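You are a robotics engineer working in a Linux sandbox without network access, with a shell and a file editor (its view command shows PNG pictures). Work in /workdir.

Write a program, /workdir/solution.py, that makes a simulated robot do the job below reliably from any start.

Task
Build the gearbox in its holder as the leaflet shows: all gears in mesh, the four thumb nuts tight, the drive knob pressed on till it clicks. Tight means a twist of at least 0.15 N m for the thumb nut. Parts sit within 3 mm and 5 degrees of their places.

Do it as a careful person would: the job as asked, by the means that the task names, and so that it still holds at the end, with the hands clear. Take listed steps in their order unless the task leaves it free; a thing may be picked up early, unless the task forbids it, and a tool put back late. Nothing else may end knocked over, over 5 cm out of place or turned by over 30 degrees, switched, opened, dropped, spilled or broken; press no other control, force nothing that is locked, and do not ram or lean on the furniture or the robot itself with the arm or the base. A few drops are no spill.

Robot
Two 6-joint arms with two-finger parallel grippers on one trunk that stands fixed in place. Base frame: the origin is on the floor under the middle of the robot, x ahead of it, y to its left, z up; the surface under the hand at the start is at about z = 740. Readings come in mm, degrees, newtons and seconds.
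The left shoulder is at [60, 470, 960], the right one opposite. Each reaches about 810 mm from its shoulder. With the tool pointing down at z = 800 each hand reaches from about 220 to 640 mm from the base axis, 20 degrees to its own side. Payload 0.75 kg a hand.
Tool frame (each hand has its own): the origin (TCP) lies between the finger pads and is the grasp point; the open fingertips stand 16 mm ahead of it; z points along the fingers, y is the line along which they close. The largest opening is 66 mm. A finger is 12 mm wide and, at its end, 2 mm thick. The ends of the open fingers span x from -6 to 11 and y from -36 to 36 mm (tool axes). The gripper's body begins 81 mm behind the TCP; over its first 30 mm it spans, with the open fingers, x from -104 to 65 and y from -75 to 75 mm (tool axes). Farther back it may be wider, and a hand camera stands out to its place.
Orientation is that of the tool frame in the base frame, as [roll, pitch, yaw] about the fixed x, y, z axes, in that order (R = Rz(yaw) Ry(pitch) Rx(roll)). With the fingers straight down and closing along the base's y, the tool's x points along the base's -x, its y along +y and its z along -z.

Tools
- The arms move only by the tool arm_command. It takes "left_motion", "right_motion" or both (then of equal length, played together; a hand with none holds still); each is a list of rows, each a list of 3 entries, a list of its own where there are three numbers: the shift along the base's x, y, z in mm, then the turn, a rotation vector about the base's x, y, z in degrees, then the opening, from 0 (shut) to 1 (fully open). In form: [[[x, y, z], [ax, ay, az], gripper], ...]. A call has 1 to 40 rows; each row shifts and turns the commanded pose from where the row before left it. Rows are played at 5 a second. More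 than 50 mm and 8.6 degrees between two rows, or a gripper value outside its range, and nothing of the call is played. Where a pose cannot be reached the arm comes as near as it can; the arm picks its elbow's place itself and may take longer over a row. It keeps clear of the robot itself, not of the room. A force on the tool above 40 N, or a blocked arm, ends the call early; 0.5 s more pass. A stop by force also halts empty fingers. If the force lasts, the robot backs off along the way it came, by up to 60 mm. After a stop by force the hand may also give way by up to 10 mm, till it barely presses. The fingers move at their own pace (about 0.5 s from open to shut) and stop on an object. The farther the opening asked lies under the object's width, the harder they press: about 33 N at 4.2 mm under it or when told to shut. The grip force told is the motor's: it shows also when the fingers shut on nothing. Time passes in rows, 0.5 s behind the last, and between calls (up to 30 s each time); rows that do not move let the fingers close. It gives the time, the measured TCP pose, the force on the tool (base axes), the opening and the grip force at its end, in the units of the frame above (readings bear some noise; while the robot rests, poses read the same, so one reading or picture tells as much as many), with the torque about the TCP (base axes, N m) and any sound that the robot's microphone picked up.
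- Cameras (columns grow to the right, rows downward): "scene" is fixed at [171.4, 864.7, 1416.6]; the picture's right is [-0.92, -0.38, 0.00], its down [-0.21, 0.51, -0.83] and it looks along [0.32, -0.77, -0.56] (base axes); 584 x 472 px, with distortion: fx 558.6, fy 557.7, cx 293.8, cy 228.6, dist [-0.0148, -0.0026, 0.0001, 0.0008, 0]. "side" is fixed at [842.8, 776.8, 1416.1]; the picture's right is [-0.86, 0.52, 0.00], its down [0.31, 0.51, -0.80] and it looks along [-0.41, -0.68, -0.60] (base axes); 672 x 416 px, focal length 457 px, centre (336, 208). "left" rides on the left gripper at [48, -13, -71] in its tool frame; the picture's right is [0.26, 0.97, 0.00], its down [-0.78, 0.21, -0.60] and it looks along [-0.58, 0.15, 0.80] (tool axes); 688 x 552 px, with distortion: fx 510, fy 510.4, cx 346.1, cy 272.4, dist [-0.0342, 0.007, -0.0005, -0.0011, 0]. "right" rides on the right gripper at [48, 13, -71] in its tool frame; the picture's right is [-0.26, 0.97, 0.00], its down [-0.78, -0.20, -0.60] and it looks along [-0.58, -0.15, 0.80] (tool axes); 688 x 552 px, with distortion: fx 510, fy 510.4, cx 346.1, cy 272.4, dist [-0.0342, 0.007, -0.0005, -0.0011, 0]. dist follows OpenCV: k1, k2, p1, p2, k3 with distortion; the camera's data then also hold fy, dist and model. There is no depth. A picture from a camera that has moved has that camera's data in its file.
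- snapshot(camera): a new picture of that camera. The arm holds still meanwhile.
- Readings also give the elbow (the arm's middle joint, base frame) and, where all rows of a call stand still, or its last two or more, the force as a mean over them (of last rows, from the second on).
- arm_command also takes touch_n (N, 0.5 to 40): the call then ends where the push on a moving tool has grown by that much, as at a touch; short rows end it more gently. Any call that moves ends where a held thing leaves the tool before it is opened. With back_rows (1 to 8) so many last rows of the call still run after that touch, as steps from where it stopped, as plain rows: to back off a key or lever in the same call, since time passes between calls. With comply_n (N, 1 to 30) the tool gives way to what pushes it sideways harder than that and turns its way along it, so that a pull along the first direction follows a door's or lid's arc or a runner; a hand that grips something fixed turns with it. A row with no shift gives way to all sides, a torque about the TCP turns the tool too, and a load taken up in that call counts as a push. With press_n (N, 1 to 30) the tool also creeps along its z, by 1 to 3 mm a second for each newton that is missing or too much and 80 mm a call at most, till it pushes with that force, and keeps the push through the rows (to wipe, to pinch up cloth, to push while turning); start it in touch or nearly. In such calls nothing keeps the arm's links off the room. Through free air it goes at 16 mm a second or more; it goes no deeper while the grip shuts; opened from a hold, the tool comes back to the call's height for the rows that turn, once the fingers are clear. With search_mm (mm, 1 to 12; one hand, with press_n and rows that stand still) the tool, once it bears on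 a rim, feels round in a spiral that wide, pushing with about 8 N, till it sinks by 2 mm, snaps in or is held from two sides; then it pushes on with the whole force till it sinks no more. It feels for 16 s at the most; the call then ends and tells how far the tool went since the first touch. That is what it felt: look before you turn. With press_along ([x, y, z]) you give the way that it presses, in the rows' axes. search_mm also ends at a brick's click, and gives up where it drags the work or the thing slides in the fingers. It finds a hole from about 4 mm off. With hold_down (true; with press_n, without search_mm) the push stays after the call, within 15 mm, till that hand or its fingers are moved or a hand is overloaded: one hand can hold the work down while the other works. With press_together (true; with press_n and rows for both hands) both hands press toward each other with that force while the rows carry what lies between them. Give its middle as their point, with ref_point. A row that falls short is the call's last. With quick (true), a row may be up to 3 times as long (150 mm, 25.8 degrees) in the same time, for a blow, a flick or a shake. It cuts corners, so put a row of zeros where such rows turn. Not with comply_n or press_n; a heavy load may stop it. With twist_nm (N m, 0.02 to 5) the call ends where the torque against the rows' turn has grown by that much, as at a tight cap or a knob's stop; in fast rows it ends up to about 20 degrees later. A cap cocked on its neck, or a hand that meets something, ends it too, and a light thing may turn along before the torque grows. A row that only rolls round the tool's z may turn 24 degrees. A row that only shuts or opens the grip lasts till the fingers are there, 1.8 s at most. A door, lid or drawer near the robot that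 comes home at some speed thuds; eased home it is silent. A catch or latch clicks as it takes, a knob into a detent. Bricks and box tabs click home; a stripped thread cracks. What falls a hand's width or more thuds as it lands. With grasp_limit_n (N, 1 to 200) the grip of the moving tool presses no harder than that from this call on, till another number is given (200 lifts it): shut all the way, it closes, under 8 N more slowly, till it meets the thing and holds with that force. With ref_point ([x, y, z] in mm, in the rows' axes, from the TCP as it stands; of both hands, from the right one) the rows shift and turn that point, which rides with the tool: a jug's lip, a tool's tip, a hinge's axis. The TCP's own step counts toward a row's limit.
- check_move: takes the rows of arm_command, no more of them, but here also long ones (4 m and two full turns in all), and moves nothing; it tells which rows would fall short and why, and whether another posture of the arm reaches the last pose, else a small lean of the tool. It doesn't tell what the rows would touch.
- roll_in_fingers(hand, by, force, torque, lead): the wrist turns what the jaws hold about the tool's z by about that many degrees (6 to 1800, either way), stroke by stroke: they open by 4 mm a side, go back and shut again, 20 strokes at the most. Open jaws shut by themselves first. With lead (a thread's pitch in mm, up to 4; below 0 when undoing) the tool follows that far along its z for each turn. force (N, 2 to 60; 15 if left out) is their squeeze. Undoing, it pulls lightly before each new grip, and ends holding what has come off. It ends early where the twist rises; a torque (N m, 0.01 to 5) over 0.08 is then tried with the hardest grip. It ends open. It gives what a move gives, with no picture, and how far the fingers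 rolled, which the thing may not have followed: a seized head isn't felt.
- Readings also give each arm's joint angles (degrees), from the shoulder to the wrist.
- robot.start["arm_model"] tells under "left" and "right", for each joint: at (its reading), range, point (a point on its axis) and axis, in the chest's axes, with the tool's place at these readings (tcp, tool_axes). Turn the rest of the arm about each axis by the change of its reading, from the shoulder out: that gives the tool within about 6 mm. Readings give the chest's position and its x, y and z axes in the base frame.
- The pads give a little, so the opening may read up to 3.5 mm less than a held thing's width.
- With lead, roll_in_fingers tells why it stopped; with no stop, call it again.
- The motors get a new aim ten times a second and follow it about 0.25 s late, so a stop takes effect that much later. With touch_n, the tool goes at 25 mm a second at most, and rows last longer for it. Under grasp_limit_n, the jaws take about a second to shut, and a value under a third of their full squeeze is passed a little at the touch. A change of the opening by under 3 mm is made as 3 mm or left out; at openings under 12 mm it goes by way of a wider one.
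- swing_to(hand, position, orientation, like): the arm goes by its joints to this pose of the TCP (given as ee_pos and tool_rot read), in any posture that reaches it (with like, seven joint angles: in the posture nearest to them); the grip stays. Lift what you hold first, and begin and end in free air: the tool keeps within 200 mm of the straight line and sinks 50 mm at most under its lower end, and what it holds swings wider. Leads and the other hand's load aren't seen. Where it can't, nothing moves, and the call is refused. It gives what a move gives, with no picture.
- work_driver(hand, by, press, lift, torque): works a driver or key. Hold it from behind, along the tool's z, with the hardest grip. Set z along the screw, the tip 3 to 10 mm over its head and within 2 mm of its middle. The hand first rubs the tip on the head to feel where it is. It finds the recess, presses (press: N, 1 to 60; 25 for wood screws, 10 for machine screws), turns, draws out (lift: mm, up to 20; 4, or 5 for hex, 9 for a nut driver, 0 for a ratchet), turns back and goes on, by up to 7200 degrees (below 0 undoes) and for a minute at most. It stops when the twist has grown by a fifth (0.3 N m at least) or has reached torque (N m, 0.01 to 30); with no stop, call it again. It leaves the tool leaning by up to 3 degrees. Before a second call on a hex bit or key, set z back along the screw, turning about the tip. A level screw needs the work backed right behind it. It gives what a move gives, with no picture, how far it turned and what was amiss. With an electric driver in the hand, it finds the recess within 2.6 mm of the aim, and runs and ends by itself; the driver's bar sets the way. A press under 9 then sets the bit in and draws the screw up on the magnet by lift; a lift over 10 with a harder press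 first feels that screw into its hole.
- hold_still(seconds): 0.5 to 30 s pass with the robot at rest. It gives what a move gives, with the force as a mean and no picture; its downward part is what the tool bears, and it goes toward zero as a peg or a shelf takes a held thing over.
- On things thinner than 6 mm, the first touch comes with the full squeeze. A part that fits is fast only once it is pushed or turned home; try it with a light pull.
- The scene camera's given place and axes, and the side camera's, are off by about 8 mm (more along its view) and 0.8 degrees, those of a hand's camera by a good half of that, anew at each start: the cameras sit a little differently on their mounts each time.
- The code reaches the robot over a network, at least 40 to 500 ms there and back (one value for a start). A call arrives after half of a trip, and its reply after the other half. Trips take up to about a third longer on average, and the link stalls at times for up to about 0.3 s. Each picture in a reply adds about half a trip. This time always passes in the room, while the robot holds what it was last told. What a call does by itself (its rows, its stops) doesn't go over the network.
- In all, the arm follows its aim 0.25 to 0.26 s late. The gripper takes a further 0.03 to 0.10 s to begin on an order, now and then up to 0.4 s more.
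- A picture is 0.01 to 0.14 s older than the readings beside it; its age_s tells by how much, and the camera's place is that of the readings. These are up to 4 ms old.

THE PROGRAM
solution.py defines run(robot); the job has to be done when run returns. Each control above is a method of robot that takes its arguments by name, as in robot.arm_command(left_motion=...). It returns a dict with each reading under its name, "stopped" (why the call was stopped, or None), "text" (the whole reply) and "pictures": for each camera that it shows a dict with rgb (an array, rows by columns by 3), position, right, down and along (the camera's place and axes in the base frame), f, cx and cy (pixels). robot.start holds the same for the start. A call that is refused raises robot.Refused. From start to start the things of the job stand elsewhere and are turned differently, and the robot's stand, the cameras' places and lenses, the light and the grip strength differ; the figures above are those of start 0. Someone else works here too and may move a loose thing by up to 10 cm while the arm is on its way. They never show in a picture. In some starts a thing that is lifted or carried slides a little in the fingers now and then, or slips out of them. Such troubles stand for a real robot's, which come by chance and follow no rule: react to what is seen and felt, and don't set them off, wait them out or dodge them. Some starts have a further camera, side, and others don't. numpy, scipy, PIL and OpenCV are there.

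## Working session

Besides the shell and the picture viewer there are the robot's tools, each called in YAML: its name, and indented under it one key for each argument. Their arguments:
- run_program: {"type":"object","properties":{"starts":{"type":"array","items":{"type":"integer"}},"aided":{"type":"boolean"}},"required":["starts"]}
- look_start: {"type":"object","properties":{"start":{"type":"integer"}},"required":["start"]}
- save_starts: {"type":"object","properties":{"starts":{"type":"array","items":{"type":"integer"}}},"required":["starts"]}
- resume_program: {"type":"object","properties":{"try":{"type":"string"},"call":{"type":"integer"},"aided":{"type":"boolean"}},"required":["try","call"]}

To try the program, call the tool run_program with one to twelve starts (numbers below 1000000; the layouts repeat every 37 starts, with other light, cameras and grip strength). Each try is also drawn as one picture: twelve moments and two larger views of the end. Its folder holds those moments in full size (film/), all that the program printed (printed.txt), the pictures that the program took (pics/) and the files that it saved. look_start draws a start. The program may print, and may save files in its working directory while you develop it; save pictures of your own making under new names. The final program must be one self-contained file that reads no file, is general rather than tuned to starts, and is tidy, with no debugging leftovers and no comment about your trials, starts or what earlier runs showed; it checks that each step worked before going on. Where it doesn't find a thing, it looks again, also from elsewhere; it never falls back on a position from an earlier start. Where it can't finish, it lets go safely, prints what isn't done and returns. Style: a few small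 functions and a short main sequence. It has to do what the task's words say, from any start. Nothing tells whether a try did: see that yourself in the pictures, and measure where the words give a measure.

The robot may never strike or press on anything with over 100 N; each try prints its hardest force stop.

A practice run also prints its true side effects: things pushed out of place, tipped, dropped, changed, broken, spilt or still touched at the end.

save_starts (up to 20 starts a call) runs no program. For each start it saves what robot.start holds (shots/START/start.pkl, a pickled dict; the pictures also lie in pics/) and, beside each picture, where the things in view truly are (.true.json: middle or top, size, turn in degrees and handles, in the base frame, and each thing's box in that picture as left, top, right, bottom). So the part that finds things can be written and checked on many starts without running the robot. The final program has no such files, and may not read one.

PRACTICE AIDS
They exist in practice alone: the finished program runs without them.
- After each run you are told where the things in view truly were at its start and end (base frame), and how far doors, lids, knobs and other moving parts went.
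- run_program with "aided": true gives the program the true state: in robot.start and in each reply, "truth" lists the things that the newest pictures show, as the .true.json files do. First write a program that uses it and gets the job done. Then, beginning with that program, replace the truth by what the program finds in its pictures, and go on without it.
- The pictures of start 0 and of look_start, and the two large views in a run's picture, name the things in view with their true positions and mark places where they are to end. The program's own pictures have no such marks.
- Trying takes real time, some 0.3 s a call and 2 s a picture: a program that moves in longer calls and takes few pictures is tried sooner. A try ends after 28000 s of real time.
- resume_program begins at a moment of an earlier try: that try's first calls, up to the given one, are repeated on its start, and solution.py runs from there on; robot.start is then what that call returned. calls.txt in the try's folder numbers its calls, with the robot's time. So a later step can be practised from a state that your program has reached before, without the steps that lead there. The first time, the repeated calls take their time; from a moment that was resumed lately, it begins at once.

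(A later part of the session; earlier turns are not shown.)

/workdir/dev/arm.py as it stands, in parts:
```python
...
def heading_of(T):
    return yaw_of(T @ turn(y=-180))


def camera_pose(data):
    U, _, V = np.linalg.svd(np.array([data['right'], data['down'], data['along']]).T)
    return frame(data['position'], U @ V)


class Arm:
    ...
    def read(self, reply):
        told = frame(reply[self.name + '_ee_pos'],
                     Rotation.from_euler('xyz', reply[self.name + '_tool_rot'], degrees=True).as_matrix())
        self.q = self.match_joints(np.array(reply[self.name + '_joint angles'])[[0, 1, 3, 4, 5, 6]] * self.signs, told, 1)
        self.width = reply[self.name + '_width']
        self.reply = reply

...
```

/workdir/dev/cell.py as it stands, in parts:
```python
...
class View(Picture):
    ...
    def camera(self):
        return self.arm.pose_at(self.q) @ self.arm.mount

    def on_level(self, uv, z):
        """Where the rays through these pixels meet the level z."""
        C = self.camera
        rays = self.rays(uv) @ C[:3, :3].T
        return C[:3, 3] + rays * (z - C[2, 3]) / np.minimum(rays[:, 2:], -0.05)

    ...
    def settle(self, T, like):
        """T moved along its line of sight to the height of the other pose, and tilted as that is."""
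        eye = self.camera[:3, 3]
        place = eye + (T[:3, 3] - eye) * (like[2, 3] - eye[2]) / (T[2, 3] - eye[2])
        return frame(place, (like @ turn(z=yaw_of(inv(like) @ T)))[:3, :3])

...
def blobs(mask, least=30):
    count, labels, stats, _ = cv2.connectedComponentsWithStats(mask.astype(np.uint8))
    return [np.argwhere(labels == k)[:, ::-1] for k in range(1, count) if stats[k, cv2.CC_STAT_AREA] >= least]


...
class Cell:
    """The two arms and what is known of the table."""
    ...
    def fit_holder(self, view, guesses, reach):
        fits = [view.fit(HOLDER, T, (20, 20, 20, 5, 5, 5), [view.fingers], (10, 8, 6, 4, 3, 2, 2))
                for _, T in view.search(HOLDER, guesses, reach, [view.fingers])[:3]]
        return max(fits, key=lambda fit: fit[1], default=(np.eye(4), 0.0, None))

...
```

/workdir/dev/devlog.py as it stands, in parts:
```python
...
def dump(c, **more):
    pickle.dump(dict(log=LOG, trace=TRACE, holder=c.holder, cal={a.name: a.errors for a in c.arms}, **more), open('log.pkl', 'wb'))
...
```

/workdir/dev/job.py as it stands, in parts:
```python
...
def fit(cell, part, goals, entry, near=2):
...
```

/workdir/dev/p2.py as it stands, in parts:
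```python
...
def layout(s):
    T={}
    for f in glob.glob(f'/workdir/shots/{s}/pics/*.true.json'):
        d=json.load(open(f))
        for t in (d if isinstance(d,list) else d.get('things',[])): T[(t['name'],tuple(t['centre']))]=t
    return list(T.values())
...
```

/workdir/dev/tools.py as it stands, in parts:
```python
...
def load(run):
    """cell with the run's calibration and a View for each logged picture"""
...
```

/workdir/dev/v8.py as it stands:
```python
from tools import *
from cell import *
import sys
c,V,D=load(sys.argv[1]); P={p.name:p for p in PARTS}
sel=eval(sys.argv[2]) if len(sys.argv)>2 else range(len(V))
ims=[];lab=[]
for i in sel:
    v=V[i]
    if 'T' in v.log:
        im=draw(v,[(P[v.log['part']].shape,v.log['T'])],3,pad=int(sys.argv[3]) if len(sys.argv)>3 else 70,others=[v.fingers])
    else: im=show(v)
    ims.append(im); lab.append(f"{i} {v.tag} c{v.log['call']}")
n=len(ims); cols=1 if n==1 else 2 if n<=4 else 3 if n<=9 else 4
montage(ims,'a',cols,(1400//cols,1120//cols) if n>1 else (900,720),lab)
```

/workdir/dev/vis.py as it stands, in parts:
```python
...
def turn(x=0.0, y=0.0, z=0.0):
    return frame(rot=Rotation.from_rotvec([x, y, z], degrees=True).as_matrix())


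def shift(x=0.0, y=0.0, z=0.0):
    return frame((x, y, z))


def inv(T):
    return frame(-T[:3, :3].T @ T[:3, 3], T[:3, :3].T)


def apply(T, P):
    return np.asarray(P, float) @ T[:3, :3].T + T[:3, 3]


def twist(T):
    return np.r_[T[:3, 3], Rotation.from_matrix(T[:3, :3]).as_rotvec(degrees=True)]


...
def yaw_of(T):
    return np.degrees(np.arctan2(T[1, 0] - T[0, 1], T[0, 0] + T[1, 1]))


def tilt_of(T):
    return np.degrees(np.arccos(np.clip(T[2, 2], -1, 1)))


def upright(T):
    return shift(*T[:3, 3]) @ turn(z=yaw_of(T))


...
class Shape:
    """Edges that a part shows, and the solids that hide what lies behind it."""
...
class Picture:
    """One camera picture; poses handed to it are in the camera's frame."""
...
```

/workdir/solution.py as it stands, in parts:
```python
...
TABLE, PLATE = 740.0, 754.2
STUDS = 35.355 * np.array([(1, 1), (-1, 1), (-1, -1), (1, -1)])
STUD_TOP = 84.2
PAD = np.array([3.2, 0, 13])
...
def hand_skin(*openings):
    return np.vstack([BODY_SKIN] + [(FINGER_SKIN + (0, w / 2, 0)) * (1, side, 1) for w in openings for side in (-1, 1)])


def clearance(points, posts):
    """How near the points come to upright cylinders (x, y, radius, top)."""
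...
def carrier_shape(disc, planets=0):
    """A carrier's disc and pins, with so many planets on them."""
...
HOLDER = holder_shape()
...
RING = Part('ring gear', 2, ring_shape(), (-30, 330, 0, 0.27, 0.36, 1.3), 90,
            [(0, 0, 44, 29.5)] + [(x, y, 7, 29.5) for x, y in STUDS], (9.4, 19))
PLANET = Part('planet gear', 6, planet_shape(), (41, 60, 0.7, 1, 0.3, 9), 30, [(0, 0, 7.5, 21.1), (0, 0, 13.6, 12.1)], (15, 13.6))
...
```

```bash
cd /workdir/runs; sed -n '192,260p' 017_start6/printed.txt | cut -c1-170
```

```text
== planet 1: call 312 t 524
  place planet gear [-0.23 -0.24  0.08 -0.01 -0.   -0.1 ] share 0.83 seen 1.00
  grip left merit -10.7 lean 25 swing -3
  place planet gear [ 0.17 -0.07  0.25 -0.01 -0.    0.14] share 0.83 seen 1.00
   line [ 2.2  -0.57] [-0.2  -0.39 -0.21] h 4.4 [-0.3   1.12 -0.64  0.57  0.11 -0.37]
   line [-1.34 -0.51] [-0.   -0.21 -0.3 ] h 8.3 [-0.3   0.85 -0.31  0.27  0.01  0.  ]
   line [0.59 0.02] [-0.03 -0.07 -0.16] h 5.2 [-0.26  0.82 -0.    0.06  0.39  0.09]
  at pick [ 1.86 -0.69  0.22  0.1   0.4  -0.03]
  closed [ 1.99 -0.52  0.16  0.04  0.45 -0.  ] 13.7
  in hand [-0.6  -0.08 -0.17  0.27  0.22  0.  ] share 0.83 width 13.7
  in hand [-0.14  0.33  0.29 -0.08 -0.04  0.17] share 0.82 width 13.7
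   line [2.06 1.43] [-0.32 -0.45  0.12] h 4.3 [ 0.26  1.07 -0.64  0.01 -0.02  0.09]
   line [0.17 0.34] [-0.13 -0.35 -0.12] h 6.9 [ 0.29  0.81 -0.67  0.02 -0.03  0.23]
   dip [ 1.35 -1.23 20.81 -0.33  0.03  0.11] [ 0.17  1.62 -0.92  0.08  0.69  0.07]
   sink [ 0.17 -0.64 18.88 -0.25  0.06  0.31] [-0.17  1.54  0.49  0.1  -0.44  0.19] [1.8, -0.6, 8.1]
   sink [ 0.69 -2.33 18.62 -0.66 -0.48 -0.07] [-0.07  1.69  0.35 -0.19  0.12  0.28] [4.3, -3.2, 11.1]
   sink [ 0.13 -1.07 18.44 -0.5  -0.14  0.02] [-0.15  1.65  0.14  0.04  0.1  -0.07] [-2.0, 3.5, 7.0]
   sink [ 0.21 -2.67 18.69 -0.89 -0.09 -0.2 ] [ 0.13  1.76  0.3   0.35  0.18 -0.29] [0.4, -2.0, 11.1]
   sink [-1.61 -0.85 17.79 -0.42  0.26  0.03] [ 0.2   1.64  0.08  0.4  -0.09  0.04] [-2.0, 1.3, 5.9]
   sink [-0.02 -2.83 18.19 -0.9   0.01 -0.12] [-0.2   1.73  0.39  0.61  0.09 -0.52] [2.3, -3.7, 9.7]
   sink [-0.97 -0.   17.73 -0.39 -0.26 -0.12] [-0.    1.85 -0.3  -0.24  0.23  0.07] [-5.4, 7.0, 4.6]
   sink [-1.87 -1.96 16.41 -0.5  -0.15  0.09] [ 0.43  1.71  0.19 -0.26  0.    0.59] [3.1, -5.0, 13.0]
   sink [-1.79 -2.02 16.62 -0.53 -0.13  0.06] [ 0.4   1.84  0.24 -0.19 -0.16  0.51] [1.1, -2.5, 8.9]
   sink [-1.14 -1.23 16.7  -0.41 -0.39  0.05] [ 0.09  1.69  0.11 -0.44  0.05  0.4 ] [1.7, -0.8, 8.1]
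   sink [-0.68 -2.54 16.86 -0.75 -0.02  0.11] [ 0.26  1.75  0.35  0.1  -0.01  0.29] [0.1, -0.5, 10.7]
   sink [-1.51 -1.81 16.7  -0.63  0.2   0.09] [0.23 1.65 0.14 0.42 0.05 0.11] [2.4, -2.6, 7.4]
   sink [-0.86 -2.25 16.04 -0.61 -0.16 -0.01] [-0.03  1.69  0.33  0.11 -0.01 -0.01] [4.4, -4.1, 13.4]
   sink [ 0.16 -1.27 16.55 -0.68 -0.38  0.  ] [-0.06  1.81 -0.13 -0.4   0.38  0.23] [-2.9, 3.2, 6.8]
   sink [-1.   -2.26 16.32 -0.56 -0.19  0.01] [ 0.35  1.71  0.38 -0.18 -0.13  0.38] [1.8, -2.1, 10.5]
   sink [-2.42 -2.35 16.47 -0.66  0.33 -0.24] [ 0.23  1.64  0.23  0.81 -0.19 -0.37] [-4.9, 3.3, 6.1]
   sink [-1.   -2.04 16.12 -0.56 -0.19  0.01] [-0.    1.75  0.27  0.02 -0.06  0.08] [2.2, -2.3, 12.0]
   sink [-1.98 -2.37 15.83 -0.55 -0.24 -0.21] [ 0.43  1.6   0.18 -0.16  0.2   0.21] [3.7, -4.4, 11.3]
   sink [-0.32 -2.91 15.9  -1.1  -0.15  0.14] [ 0.24  1.91 -0.11  0.1   0.66 -0.01] [3.5, -4.2, 12.4]
   sink [ 0.37 -2.34 16.23 -0.71 -0.3   0.04] [-0.1   1.59  0.27 -0.    0.29  0.  ] [2.7, -2.4, 7.4]
   sink [-1.06 -2.34 16.16 -0.81 -0.16 -0.04] [0.3  1.89 0.   0.03 0.31 0.2 ] [2.0, -2.3, 9.7]
   sink [-1.04 -3.54 16.08 -0.91 -0.25 -0.07] [0.36 1.53 0.26 0.16 0.53 0.25] [1.1, -2.8, 9.1]
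   sink [-1.07 -1.84 15.95 -0.67 -0.21 -0.25] [ 0.29  1.91 -0.02  0.25  0.19 -0.06] [-8.7, 7.7, 9.4]
   sink [-0.97 -0.02 16.01 -0.34  0.1   0.18] [ 0.21  1.84 -0.12  0.25 -0.06  0.03] [-8.0, 8.7, 7.1]
  in hand [-1.07  0.98  0.76  2.84  1.96  0.04] share 0.47 width 13.0
   line [2.84 0.94] [-0.4  -0.57 -0.15] h 6.7 [ 0.24  1.35  0.06 -0.08 -0.12  0.39]
   line [-0.54  1.17] [-0.21 -0.38 -0.07] h 11.1 [ 0.34  0.67 -0.   -0.04 -0.34  0.29]
   line [-1.13 -1.  ] [ 0.21 -0.01 -0.09] h 8.0 [ 0.21  0.67  0.64  0.14 -0.32 -0.  ]
   line [0.34 0.25] [ 0.08 -0.16  0.1 ] h 5.4 [-0.14  0.65  0.61  0.21 -0.37 -0.14]
   dip [-0.43 -0.85 22.11 -0.39 -0.01  0.03] [-0.06  1.76  0.41  0.03 -0.06  0.16]
   sink [-0.33  1.12 15.83  0.04 -0.19 -0.03] [ 0.23  1.47 -0.18 -0.16  0.12  0.28] [0.8, -2.1, 3.5]
   sink [-0.68 -0.2  14.61 -0.43 -0.06 -0.03] [ 0.2   1.94 -0.22  0.03  0.08  0.09] [1.8, -1.4, 6.2]
   sink [-0.55 -0.15 14.31 -0.41 -0.05 -0.03] [ 0.19  2.01 -0.15  0.23 -0.08 -0.21] [-6.2, 6.6, 6.5]
   sink [-0.79  0.35 14.13 -0.35 -0.13 -0.07] [-0.09  1.93 -0.37  0.02  0.19 -0.09] [0.1, 1.1, 5.7]
   sink [-0.56 -1.42 14.25 -0.75 -0.3  -0.26] [ 0.24  2.06 -0.31 -0.01  0.43 -0.1 ] [3.7, -4.7, 9.7]
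   sink [-1.47  0.11 14.45 -0.39  0.06  0.11] [ 0.23  1.99 -0.41  0.12  0.12  0.23] [-2.2, 2.1, 6.1]
   sink [-1.4  -1.9  14.82 -0.66 -0.24 -0.08] [ 0.02  1.97 -0.03  0.04  0.14 -0.  ] [2.3, -2.0, 6.5]
   sink [-1.85 -0.71 14.51 -0.4  -0.57 -0.17] [ 0.2   1.75 -0.11 -0.7   0.15  0.4 ] [2.5, -3.9, 6.6]
   sink [-1.48 -2.33 14.22 -0.66 -0.47 -0.09] [ 0.47  1.88 -0.02 -0.48  0.3   0.52] [5.8, -5.2, 8.9]
   sink [-1.33 -0.58 14.44 -0.58  0.23 -0.  ] [ 0.12  1.87 -0.21  0.61  0.02 -0.19] [-0.5, 0.6, 5.3]
   sink [-1.98 -2.6  14.17 -0.86 -0.23 -0.17] [ 0.06  1.94 -0.18  0.18  0.5  -0.13] [5.3, -6.0, 8.6]
   sink [-3.41 -2.2  14.29 -0.75 -0.11 -0.46] [ 0.44  1.9  -0.37  0.43  0.58 -0.19] [3.1, -5.1, 6.7]
   sink [-1.46 -1.3  14.13 -0.53 -0.07  0.03] [ 0.32  1.93 -0.01  0.15 -0.01  0.03] [-5.8, 5.1, 4.3]
   sink [-0.21 -1.38 13.81 -0.59 -0.28 -0.01] [ 0.26  1.71 -0.06 -0.01  0.38  0.15] [2.2, -2.5, 6.1]
   sink [-1.7  -1.47 14.04 -0.62 -0.11 -0.14] [ 0.32  2.01 -0.13  0.04  0.11  0.11] [-1.7, 0.5, 6.4]
   sink [-1.66 -2.96 13.74 -0.62 -0.2  -0.31] [ 0.38  1.48  0.4   0.21  0.15 -0.01] [1.3, -2.3, 5.9]
   sink [-1.88 -0.67 13.51 -0.47 -0.    0.03] [ 0.32  2.04 -0.21  0.2  -0.01  0.01] [-0.9, 1.2, 6.7]
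   sink [-1.2   0.2  13.79 -0.38 -0.26  0.03] [ 0.33  2.06 -0.55 -0.15  0.33  0.45] [0.1, -0.2, 5.7]
  in hand [-0.72 -0.13  0.41 -0.93  1.23  0.14] share 0.45 width 13.0
   line [3.79 2.31] [-0.33 -0.74  0.21] h 7.8 [ 0.26  1.35 -0.19  0.53 -0.05 -0.42]
   line [ 2.16 -0.51] [-0.28 -0.5  -0.09] h 10.0 [ 0.28  0.85 -0.97  0.31 -0.   -0.24]
   line [-1.1   1.21] [-0.22 -0.13 -0.16] h 16.0 [ 0.09  0.83 -0.59 -0.17 -0.13  0.31]
   line [0.95 1.4 ] [-0.27 -0.21 -0.19] h 11.3 [ 0.27  0.84 -0.16 -0.17  0.16  0.36]
   line [1.65 1.01] [-0.39 -0.33 -0.09] h 10.8 [ 0.33  0.83 -0.61 -0.07 -0.03  0.15]
   line [ 0.39 -0.  ] [-0.23 -0.2  -0.03] h 12.1 [ 0.3   0.8  -0.84  0.06  0.09 -0.09]
```

```bash
cd /workdir/dev; python3 - <<'EOF'
from tools import *
D=pickle.load(open('/workdir/runs/017_start6/log.pkl','rb'))
print([(i,l['tag'],l['call']) for i,l in enumerate(D['log']) if i>=40])
EOF
```

```text
[(40, 'place', 88), (41, 'place', 91), (42, 'held', 99), (43, 'held', 102), (44, 'place', 113), (45, 'place', 116), (46, 'place', 119), (47, 'held', 127), (48, 'place', 136), (49, 'place', 139), (50, 'held', 147), (51, 'held', 150), (52, 'held', 167), (53, 'held', 189), (54, 'place', 281), (55, 'place', 284), (56, 'place', 287), (57, 'held', 294), (58, 'held', 297), (59, 'place', 312), (60, 'place', 315), (61, 'place', 318), (62, 'held', 326), (63, 'held', 329), (64, 'held', 358), (65, 'held', 383), (66, 'held', 414), (67, 'place', 449), (68, 'place', 452), (69, 'place', 455), (70, 'held', 462), (71, 'held', 465), (72, 'place', 480), (73, 'place', 483), (74, 'place', 486), (75, 'held', 493), (76, 'held', 496), (77, 'place', 538), (78, 'place', 541), (79, 'place', 544), (80, 'held', 554), (81, 'held', 557), (82, 'place', 572), (83, 'place', 575), (84, 'place', 578)]
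```

```bash
cd /workdir/dev; python3 v8.py 017_start6 "[57,58,59,63,64,65,66,67,72]" 110
```

```text
(no output)
```

View /workdir/pics/a.png

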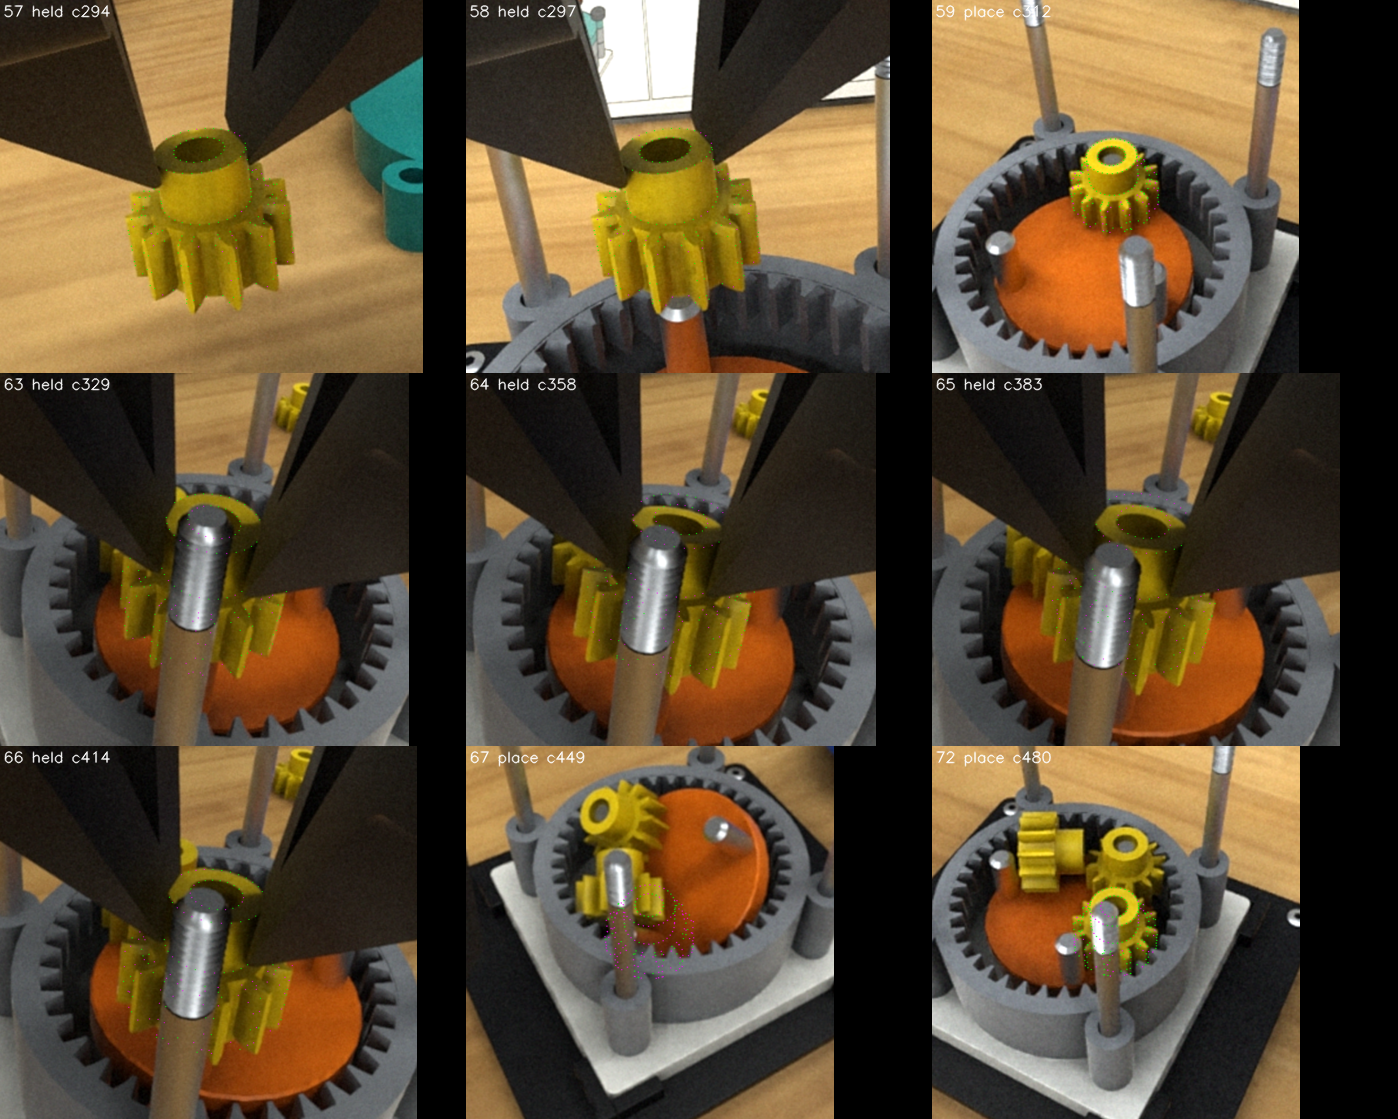

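```bash
cd /workdir/dev; cat > h3.py <<'EOF'
from tools import *
from cell import *
import sys
run,h,c0,c1=sys.argv[1],sys.argv[2],int(sys.argv[3]),int(sys.argv[4])
c,V,D=load(run); a={x.name:x for x in c.arms}[h]
posts=np.array([(*apply(c.holder,(x,y,0))[:2],3,PLATE+STUD_TOP) for x,y in STUDS])
for call,k,kw,r in D['trace']:
    if c0<=call<=c1 and h+'_motion' in kw:
        a.read(r); T=a.pose
        print(call,'pad in holder',apply(inv(c.holder)@T,PAD),'head %.0f lean %.0f'%(heading_of(inv(c.holder)@T),180-tilt_of(T)),'clear %.1f'%clearance(apply(T,hand_skin(a.width+1)),posts),r[h+'_contact_force'],r[h+'_moment'],a.width,r['stopped'] or '', [k for k in r if 'sound' in k and r[k]])
EOF
python3 h3.py 017_start6 left 328 384 | awk 'NR%2==1'; python3 - <<'EOF'
from tools import *
from cell import *
c,V,D=load('017_start6')
for i in (59,63,64,65,66):
    v=V[i]; C=inv(v.camera)
    held=[(PLANET.shape,v.log['T'])] if v.tag=='held' else []
    oth=[v.fingers,(HOLDER,C@c.holder),(RING.shape,C@c.holder)]+held
    best=max((v.fit(carrier_shape(26.15,0),C@c.holder@shift(z=-8.6+z)@turn(z=a),(2,2,5,5,5,10),oth,(8,6,4,3,2,2)) for a in range(0,120,10) for z in (0,5,10)),key=lambda f:f[1])
    R=v.fit(RING.shape,C@c.holder,(2,2,2,2,2,2),[v.fingers,(HOLDER,C@c.holder)]+held,(6,4,3,2,2))
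    print(i,twist(inv(c.holder)@v.camera@best[0]),best[1],'ring',twist(inv(c.holder)@v.camera@R[0]),R[1],'held',twist(inv(c.holder)@v.camera@v.log['T']))
EOF
```

```text
328 pad in holder [ 18.47 -21.29  62.92] head 135 lean 24 clear 5.5 [-1.1, 1.9, 2.5] [0.16, 0.13, 0.0] 13.7  []
331 pad in holder [ 15.63 -18.13  61.08] head 134 lean 25 clear 6.1 [-8.2, 6.9, 0.8] [0.05, 0.07, -0.01] 13.7  []
333 pad in holder [ 16.09 -18.95  53.57] head 135 lean 25 clear 5.7 [1.8, -0.6, 8.1] [0.14, 0.17, 0.03] 13.5  []
335 pad in holder [ 16.05 -18.54  53.12] head 140 lean 25 clear 7.2 [-2.0, 3.5, 7.0] [-0.07, 0.08, 0.01] 13.3  []
337 pad in holder [ 17.6  -18.31  52.47] head 128 lean 25 clear 4.2 [-2.0, 1.3, 5.9] [0.11, 0.05, -0.01] 13.3  []
339 pad in holder [ 17.6  -18.63  52.4 ] head 146 lean 25 clear 3.5 [-5.4, 7.0, 4.6] [-0.07, -0.05, -0.04] 13.1  []
341 pad in holder [ 17.39 -16.94  51.3 ] head 134 lean 25 clear 7.7 [1.1, -2.5, 8.9] [0.28, 0.24, 0.05] 13.0  []
343 pad in holder [ 16.16 -16.99  51.53] head 134 lean 25 clear 7.0 [0.1, -0.5, 10.7] [0.29, 0.23, 0.04] 13.0  []
345 pad in holder [ 16.46 -17.13  50.71] head 134 lean 25 clear 7.0 [4.4, -4.1, 13.4] [0.26, 0.33, -0.01] 13.0  []
347 pad in holder [ 16.59 -17.05  51.  ] head 134 lean 25 clear 7.2 [1.8, -2.1, 10.5] [0.27, 0.29, 0.07] 13.0  []
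349 pad in holder [ 16.68 -17.25  50.79] head 134 lean 25 clear 7.1 [2.2, -2.3, 12.0] [0.23, 0.38, 0.02] 13.0  []
351 pad in holder [ 15.76 -16.89  50.55] head 134 lean 26 clear 6.8 [3.5, -4.2, 12.4] [0.32, 0.27, 0.01] 13.0  []
353 pad in holder [ 16.63 -17.02  50.83] head 134 lean 26 clear 7.1 [2.0, -2.3, 9.7] [0.17, 0.26, 0.01] 13.0  []
355 pad in holder [ 16.84 -17.43  50.62] head 134 lean 25 clear 6.9 [-8.7, 7.7, 9.4] [-0.03, -0.03, -0.03] 13.0  []
357 pad in holder [ 17.03 -18.63  63.94] head 134 lean 25 clear 6.2 [0.5, -1.5, -4.8] [-0.17, -0.09, 0.02] 13.0  []
360 pad in holder [ 15.08 -16.4   65.31] head 134 lean 25 clear 7.1 [-5.7, 5.5, 1.1] [0.05, 0.01, 0.01] 13.0  []
362 pad in holder [ 15.97 -18.61  59.6 ] head 134 lean 25 clear 5.5 [0.6, 0.3, 1.0] [-0.08, -0.09, -0.05] 13.0  []
364 pad in holder [ 17.3  -20.23  50.52] head 134 lean 25 clear 5.2 [0.8, -2.1, 3.5] [0.14, 0.18, 0.0] 13.0  []
366 pad in holder [ 17.   -19.13  48.99] head 134 lean 25 clear 5.7 [-6.2, 6.6, 6.5] [-0.15, -0.14, -0.01] 13.0  []
368 pad in holder [ 16.59 -18.03  48.92] head 134 lean 26 clear 6.2 [3.7, -4.7, 9.7] [0.17, 0.18, 0.05] 13.0  []
370 pad in holder [ 17.12 -17.23  49.49] head 134 lean 25 clear 7.3 [2.3, -2.0, 6.5] [0.18, 0.11, 0.01] 13.0  []
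372 pad in holder [ 17.09 -16.78  48.89] head 134 lean 26 clear 7.7 [5.8, -5.2, 8.9] [0.19, 0.12, 0.01] 13.0  []
374 pad in holder [ 17.38 -16.41  48.83] head 134 lean 26 clear 7.5 [5.3, -6.0, 8.6] [0.12, 0.15, 0.03] 13.0  []
376 pad in holder [ 17.37 -17.73  48.8 ] head 134 lean 25 clear 7.0 [-5.8, 5.1, 4.3] [-0.14, -0.12, -0.04] 13.0  []
378 pad in holder [ 17.53 -17.51  48.71] head 134 lean 25 clear 7.2 [-1.7, 0.5, 6.4] [0.04, -0.02, 0.02] 13.0  []
380 pad in holder [ 17.98 -18.12  48.19] head 134 lean 25 clear 7.1 [-0.9, 1.2, 6.7] [-0.04, 0.04, 0.0] 13.0  []
382 pad in holder [ 18.28 -17.91  66.38] head 134 lean 25 clear 7.3 [-0.7, 1.0, -2.6] [-0.12, -0.2, 0.0] 13.0  []
59 [-0.88 -0.73 -9.21  0.07  0.41 72.46] 0.6930232558139535 ring [-0.91 -0.21  0.47  0.01 -0.01 -0.05] 0.8838268792710706 held [-23.64  -5.61  17.63  -0.1    0.21 -14.19]
63 [-2.77  0.92 -6.33  1.83  3.18 71.59] 0.6129032258064516 ring [-1.14  0.16  0.58  0.06  0.16  0.11] 0.7240143369175627 held [  17.46  -20.32   45.36   -0.2    -0.84 -155.15]
64 [-0.26 -0.04 -8.44 -0.19 -1.24 70.94] 0.7209302325581395 ring [-0.29 -0.42  0.49  0.   -0.06 -0.02] 0.851145038167939 held [  17.48  -18.     47.12    3.62   -3.37 -155.29]
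65 [ 4.83 -3.72  1.47 -4.32 -1.14 68.33] 0.8350515463917526 ring [ 0.43 -0.55  0.71  0.03 -0.   -0.05] 0.8571428571428571 held [  18.    -16.35   49.21    1.71    1.65 -155.56]
66 [-0.64  2.91 -5.25  2.44 -2.86 88.85] 0.52 ring [-0.19  0.29  0.68 -0.   -0.04 -0.06] 0.8262411347517731 held [  18.09  -18.03   44.79    6.07   -4.37 -153.89]
```

```bash
cd /workdir/dev; cat p2.py p1.py; cat > h4.py <<'EOF'
from p2 import *
for s in range(37):
    c=layout(s); H=c.holder
    d=[min(np.linalg.norm(apply(H,(x,y,0))[:2]-a.shoulder[:2]) for a in c.arms) for x,y in STUDS]
    print(s,H[:2,3].round(),round(yaw_of(H)),'centre',[round(np.linalg.norm(H[:2,3]-a.shoulder[:2])) for a in c.arms],np.sort(d).round(),len(c.things))
EOF
python3 h4.py; cat /workdir/runs/017_start12/printed.txt | tail -30 | cut -c1-200
```

```text
from tools import *
from plan import *
import time,json,glob,sys
class Rb: start=pickle.load(open('/workdir/shots/0/start.pkl','rb'))
N={p.name:p for p in PARTS}; N['gearbox cover']=COVER
def layout(s):
    T={}
    for f in glob.glob(f'/workdir/shots/{s}/pics/*.true.json'):
        d=json.load(open(f))
        for t in (d if isinstance(d,list) else d.get('things',[])): T[(t['name'],tuple(t['centre']))]=t
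    return list(T.values())
if __name__=='__main__':
  for t in layout(0)[:2]: print(t)
  print({t['name'] for s in range(37) for t in layout(s)})
from tools import *
from plan import *
import time
exec(open('devlog.py').read())
for run in ('014_start6','014_start12'):
    c=restore(None,run,'survey')
    cc,V,D=load(run)
    for v in V: v.arm=c.arms[v.arm.name=='right']
    print(c.note([v for v in V if v.tag=='sweep']), twist(c.holder))
    H=c.holder
    for t in c.things:
        p=t.part
        goals={OUTPUT:[H@shift(z=-8.8)@turn(z=a) for a in range(0,120,15)],RING:[H],PLANET:[H@shift(24,0,17.3)],MIDDLE:[H@shift(z=17.3)],SUN:[H@shift(z=46.5)],COVER:[H@shift(z=59)],BEARING:[H@shift(z=78)],NUT:[H@shift(35.4,35.4,84)],KNOB:[H@shift(z=88)]}[p]
        out=[]
        for a in c.arms:
            t0=time.time(); m,pick,res=choose_grip(c,a,t,goals)
            out.append(f'{a.name} {m:.1f} '+(f'lean {180-tilt_of(pick):.0f} off {wrap(yaw_of(pick@turn(y=-180))-a.bearing(pick[:3,3])):.0f}' if pick is not None else '')+f' ({time.time()-t0:.1f}s)')
        print(p.name,t.pose[:2,3].round(),*out,sep=' | ')
   sink [-1.31  0.81 12.5  -0.2  -0.43  0.02] [-0.11  1.68 -0.48  0.47  0.63 -0.49] [-3.1, 1.3, 2.1]
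   sink [-0.77  0.76  8.22 -0.38 -0.41  0.06] [ 0.14  1.72 -0.43  0.97  0.57 -0.9 ] [2.0, -0.9, 3.2]
   sink [-1.09  0.9   5.1  -0.19 -0.27  0.05] [-0.17  1.83 -0.25  0.11  0.12 -0.05] [-0.8, 0.6, 3.2]
   sink [-0.81 -0.17  1.76 -0.6  -0.47 -0.13] [-0.22  1.76 -0.41  1.97  0.55 -1.95] [1.1, -0.7, 4.0]
  inserted True 1.7559721322775204
  place cover [-0.66  0.21  1.4   0.    0.01 -0.13] share 0.80 seen 0.92
== cover 1: call 545 t 774
Traceback (most recent call last):
  File "solution.py", line 1281, in run
    survey(c); stack(c)
               ~~~~~^^^
  File "solution.py", line 1237, in stack
    place(cell, BEARING, [H @ shift(z=78)], 20.6, 4.5)
    ~~~~~^^^^^^^^^^^^^^^^^^^^^^^^^^^^^^^^^^^^^^^^^^^^^
  File "solution.py", line 1209, in place
    thing, view = fit(cell, part, goals, entry, near)
                  ~~~^^^^^^^^^^^^^^^^^^^^^^^^^^^^^^^^
  File "solution.py", line 1173, in fit
    load, goal = fetch(cell, part, goals)
                 ~~~~~^^^^^^^^^^^^^^^^^^^
  File "solution.py", line 1161, in fetch
    arm, thing, stops = choose_way(cell, [thing for thing in cell.things if thing.part is part and not thing.built], goals)
                        ~~~~~~~~~~^^^^^^^^^^^^^^^^^^^^^^^^^^^^^^^^^^^^^^^^^^^^^^^^^^^^^^^^^^^^^^^^^^^^^^^^^^^^^^^^^^^^^^^^^
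  File "solution.py", line 1011, in choose_way
    raise Unfinished(f'no way was found to take the {things[0].part.name} to its place')
<run_path>.Unfinished: no way was found to take the ball bearing to its placeTraceback (most recent call last):
  File "/workdir/dev/h4.py", line 3, in <module>
    c=layout(s); H=c.holder
                   ^^^^^^^^
AttributeError: 'list' object has no attribute 'holder'
```

```bash
cd /workdir/dev; python3 p2.py; cat > h4.py <<'EOF'
from p2 import *
for s in range(37):
    L=layout(s); b=[t for t in L if 'base' in t['name']]
    if not b: print(s,'none'); continue
    b=b[0]; H=shift(*b['centre'])@turn(z=b.get('turn',b.get('yaw_deg',0)) or 0)
    S=[np.array([60,470]),np.array([60,-470])]
    d=[min(np.linalg.norm(apply(H,(x,y,0))[:2]-a) for a in S) for x,y in STUDS]
    print(s,H[:2,3].round(),round(yaw_of(H)),'c',[round(np.linalg.norm(H[:2,3]-a)) for a in S],np.sort(d).round(),len(L),end=' | ' if s%2==0 else '\n')
EOF
python3 h4.py
```

```text
{'name': 'output carrier', 'centre': [517.0, 428.0, 763.0], 'size': [58.0, 58.0, 46.0], 'yaw': 114.0, 'tilt': 0, 'foot_top_z': [740.0, 786.0]}
{'name': 'middle carrier', 'centre': [524.0, 273.0, 764.0], 'size': [58.0, 58.0, 49.0], 'yaw': 29.0, 'tilt': 0, 'foot_top_z': [740.0, 789.0], 'box': [602, 307, 629, 354]}
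{'gearbox cover', 'middle carrier', 'sun gear', 'planet gear', 'ball bearing', 'ring gear', 'thumb nut', 'output carrier'}
0 none
1 none
2 none
3 none
4 none
5 none
6 none
7 none
8 none
9 none
10 none
11 none
12 none
13 none
14 none
15 none
16 none
17 none
18 none
19 none
20 none
21 none
22 none
23 none
24 none
25 none
26 none
27 none
28 none
29 none
30 none
31 none
32 none
33 none
34 none
35 none
36 none
```

```bash
cd /workdir/dev; cat > h4.py <<'EOF'
from p2 import *
class SV(View):
    def __init__(self,d):
        Picture.__init__(self,d); self.C=camera_pose(d); self.fingers=(Shape(),np.eye(4)); self.hsv=None; self.clear=np.ones(self.rgb.shape[:2],bool)
    @property
    def camera(self): return self.C
out={}
c=Cell(Rb)
for s in range(37):
    st=pickle.load(open(f'/workdir/shots/{s}/start.pkl','rb')); best=(0,None)
    for cam in ('scene','side'):
        if cam not in st['pictures']: continue
        v=SV(st['pictures'][cam]); red,blue=v.smooth[...,0],v.smooth[...,2]
        white=((blue>0.7*red)&(blue>1.5*np.median(blue))).astype(np.uint8)
        for px in blobs(cv2.morphologyEx(white,cv2.MORPH_OPEN,np.ones((5,5))),300):
            (x,y),size,yaw=cv2.minAreaRect(v.on_level(px,PLATE)[:,:2].astype(np.float32))
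            if 70<min(size) and max(size)<145 and 400<x<600 and -120<y<300:
                T,share=c.fit_holder(v,[inv(v.camera)@shift(x,y,PLATE)@turn(z=yaw+a+b) for a in (0,90) for b in (-5,0,5)],10)[:2]
                if share>best[0]: best=(share,v.settle(v.camera@T,shift(z=PLATE)))
    if best[1] is None: print(s,'none'); continue
    H=out[s]=upright(best[1]); S=[np.array([60,470]),np.array([60,-470])]
    d=[min(np.linalg.norm(apply(H,(x,y,0))[:2]-a) for a in S) for x,y in STUDS]
    print(s,'%.2f'%best[0],H[:2,3].round(),round(yaw_of(H)),'c',[round(np.linalg.norm(H[:2,3]-a)) for a in S],np.sort(d).round(),end=' | ' if s%2==0 else '\n')
pickle.dump(out,open('holders.pkl','wb'))
EOF
python3 h4.py; python3 -c "
import cv2
im=cv2.imread('/workdir/runs/017_start12/film.png'); print(im.shape)"; ls /workdir/runs/017_start12/film /workdir/runs/017_start12/pics | head -30; ls /workdir/pics | head -50
```

```text
0 0.91 [527.  23.] -1 c [647, 679] [597. 629. 650. 679.] | 1 0.96 [469.  54.] 0 c [583, 665] [533. 585. 585. 633.]
2 0.97 [488. 139.] 0 c [541, 745] [492. 537. 550. 591.] | 3 0.98 [495.  59.] 0 c [598, 685] [548. 599. 602. 648.]
4 0.92 [529.   3.] 0 c [662, 666] [612. 616. 664. 668.] | 5 0.96 [467.  30.] 1 c [599, 644] [549. 594. 599. 642.]
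6 0.97 [533.  11.] -180 c [659, 675] [609. 625. 661. 677.] | 7 0.93 [407. 115.] 180 c [496, 680] [446. 499. 499. 546.]
8 0.94 [554. 112.] 0 c [611, 763] [561. 605. 620. 660.] | 9 0.95 [532.  -4.] 0 c [669, 663] [613. 619. 665. 671.]
10 0.97 [516. 104.] 1 c [585, 734] [535. 582. 592. 635.] | 11 0.96 [494. -69.] 0 c [692, 591] [541. 591. 595. 641.]
12 0.89 [536. 108.] 0 c [598, 749] [548. 593. 606. 647.] | 13 0.95 [532. 170.] -1 c [559, 795] [511. 550. 573. 608.]
14 0.95 [543.  98.] 0 c [609, 746] [560. 605. 617. 659.] | 15 0.96 [518. -15.] 179 c [667, 645] [595. 617. 647. 668.]
16 0.96 [526. 103.] 180 c [593, 738] [544. 589. 602. 643.] | 17 0.95 [486. 163.] 180 c [525, 763] [476. 519. 536. 575.]
18 0.97 [501.  45.] -180 c [612, 678] [562. 613. 615. 662.] | 19 0.94 [460. 156.] 180 c [509, 742] [459. 505. 517. 558.]
20 0.92 [470.  68.] -180 c [574, 677] [524. 576. 577. 624.] | 21 0.96 [484.   4.] 0 c [630, 636] [580. 586. 629. 635.]
22 0.94 [545.  45.] 0 c [645, 707] [595. 644. 650. 695.] | 23 0.92 [472. 152.] 0 c [520, 746] [471. 517. 529. 570.]
24 0.94 [476. 242.] 179 c [475, 825] [427. 463. 492. 523.] | 25 0.91 [491.  50.] 180 c [602, 675] [552. 603. 605. 652.]
26 0.95 [525. -43.] 0 c [692, 632] [582. 631. 636. 682.] | 27 0.91 [412. 113.] -180 c [501, 681] [451. 504. 504. 551.]
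28 0.96 [476.  57.] 180 c [586, 671] [536. 587. 589. 636.] | 29 0.96 [481. 146.] 0 c [531, 746] [482. 527. 540. 581.]
30 0.95 [482.  11.] 0 c [624, 640] [574. 590. 624. 639.] | 31 0.94 [531.  99.] 0 c [600, 738] [550. 596. 608. 649.]
32 0.96 [467. 250.] 180 c [463, 827] [415. 451. 480. 511.] | 33 0.92 [479. -60.] -180 c [675, 586] [536. 588. 589. 636.]
34 0.84 [490. -55.] -180 c [679, 598] [548. 599. 601. 648.] | 35 0.94 [471.  49.] 0 c [589, 662] [539. 591. 591. 639.]
36 0.97 [541.  45.] 0 c [642, 704] [592. 641. 646. 692.] | (1000, 1280, 3)
/workdir/runs/017_start12/film:
00_0s.png
01_26s.png
02_66s.png
03_91s.png
04_121s.png
05_201s.png
06_252s.png
07_346s.png
08_429s.png
09_530s.png
10_732s.png
11_774s.png

/workdir/runs/017_start12/pics:
000_left.json
000_left.png
000_right.json
000_right.png
000_scene.json
000_scene.png
000_side.json
000_side.png
005_left.json
005_left.png
007_left.json
007_left.png
010_left.json
010_left.png
012_left.json
a.png
b.png
knob.png
m1.png
m2.png
m3.png
m4.png
m5.png
m6.png
m7.png
m8.png
```

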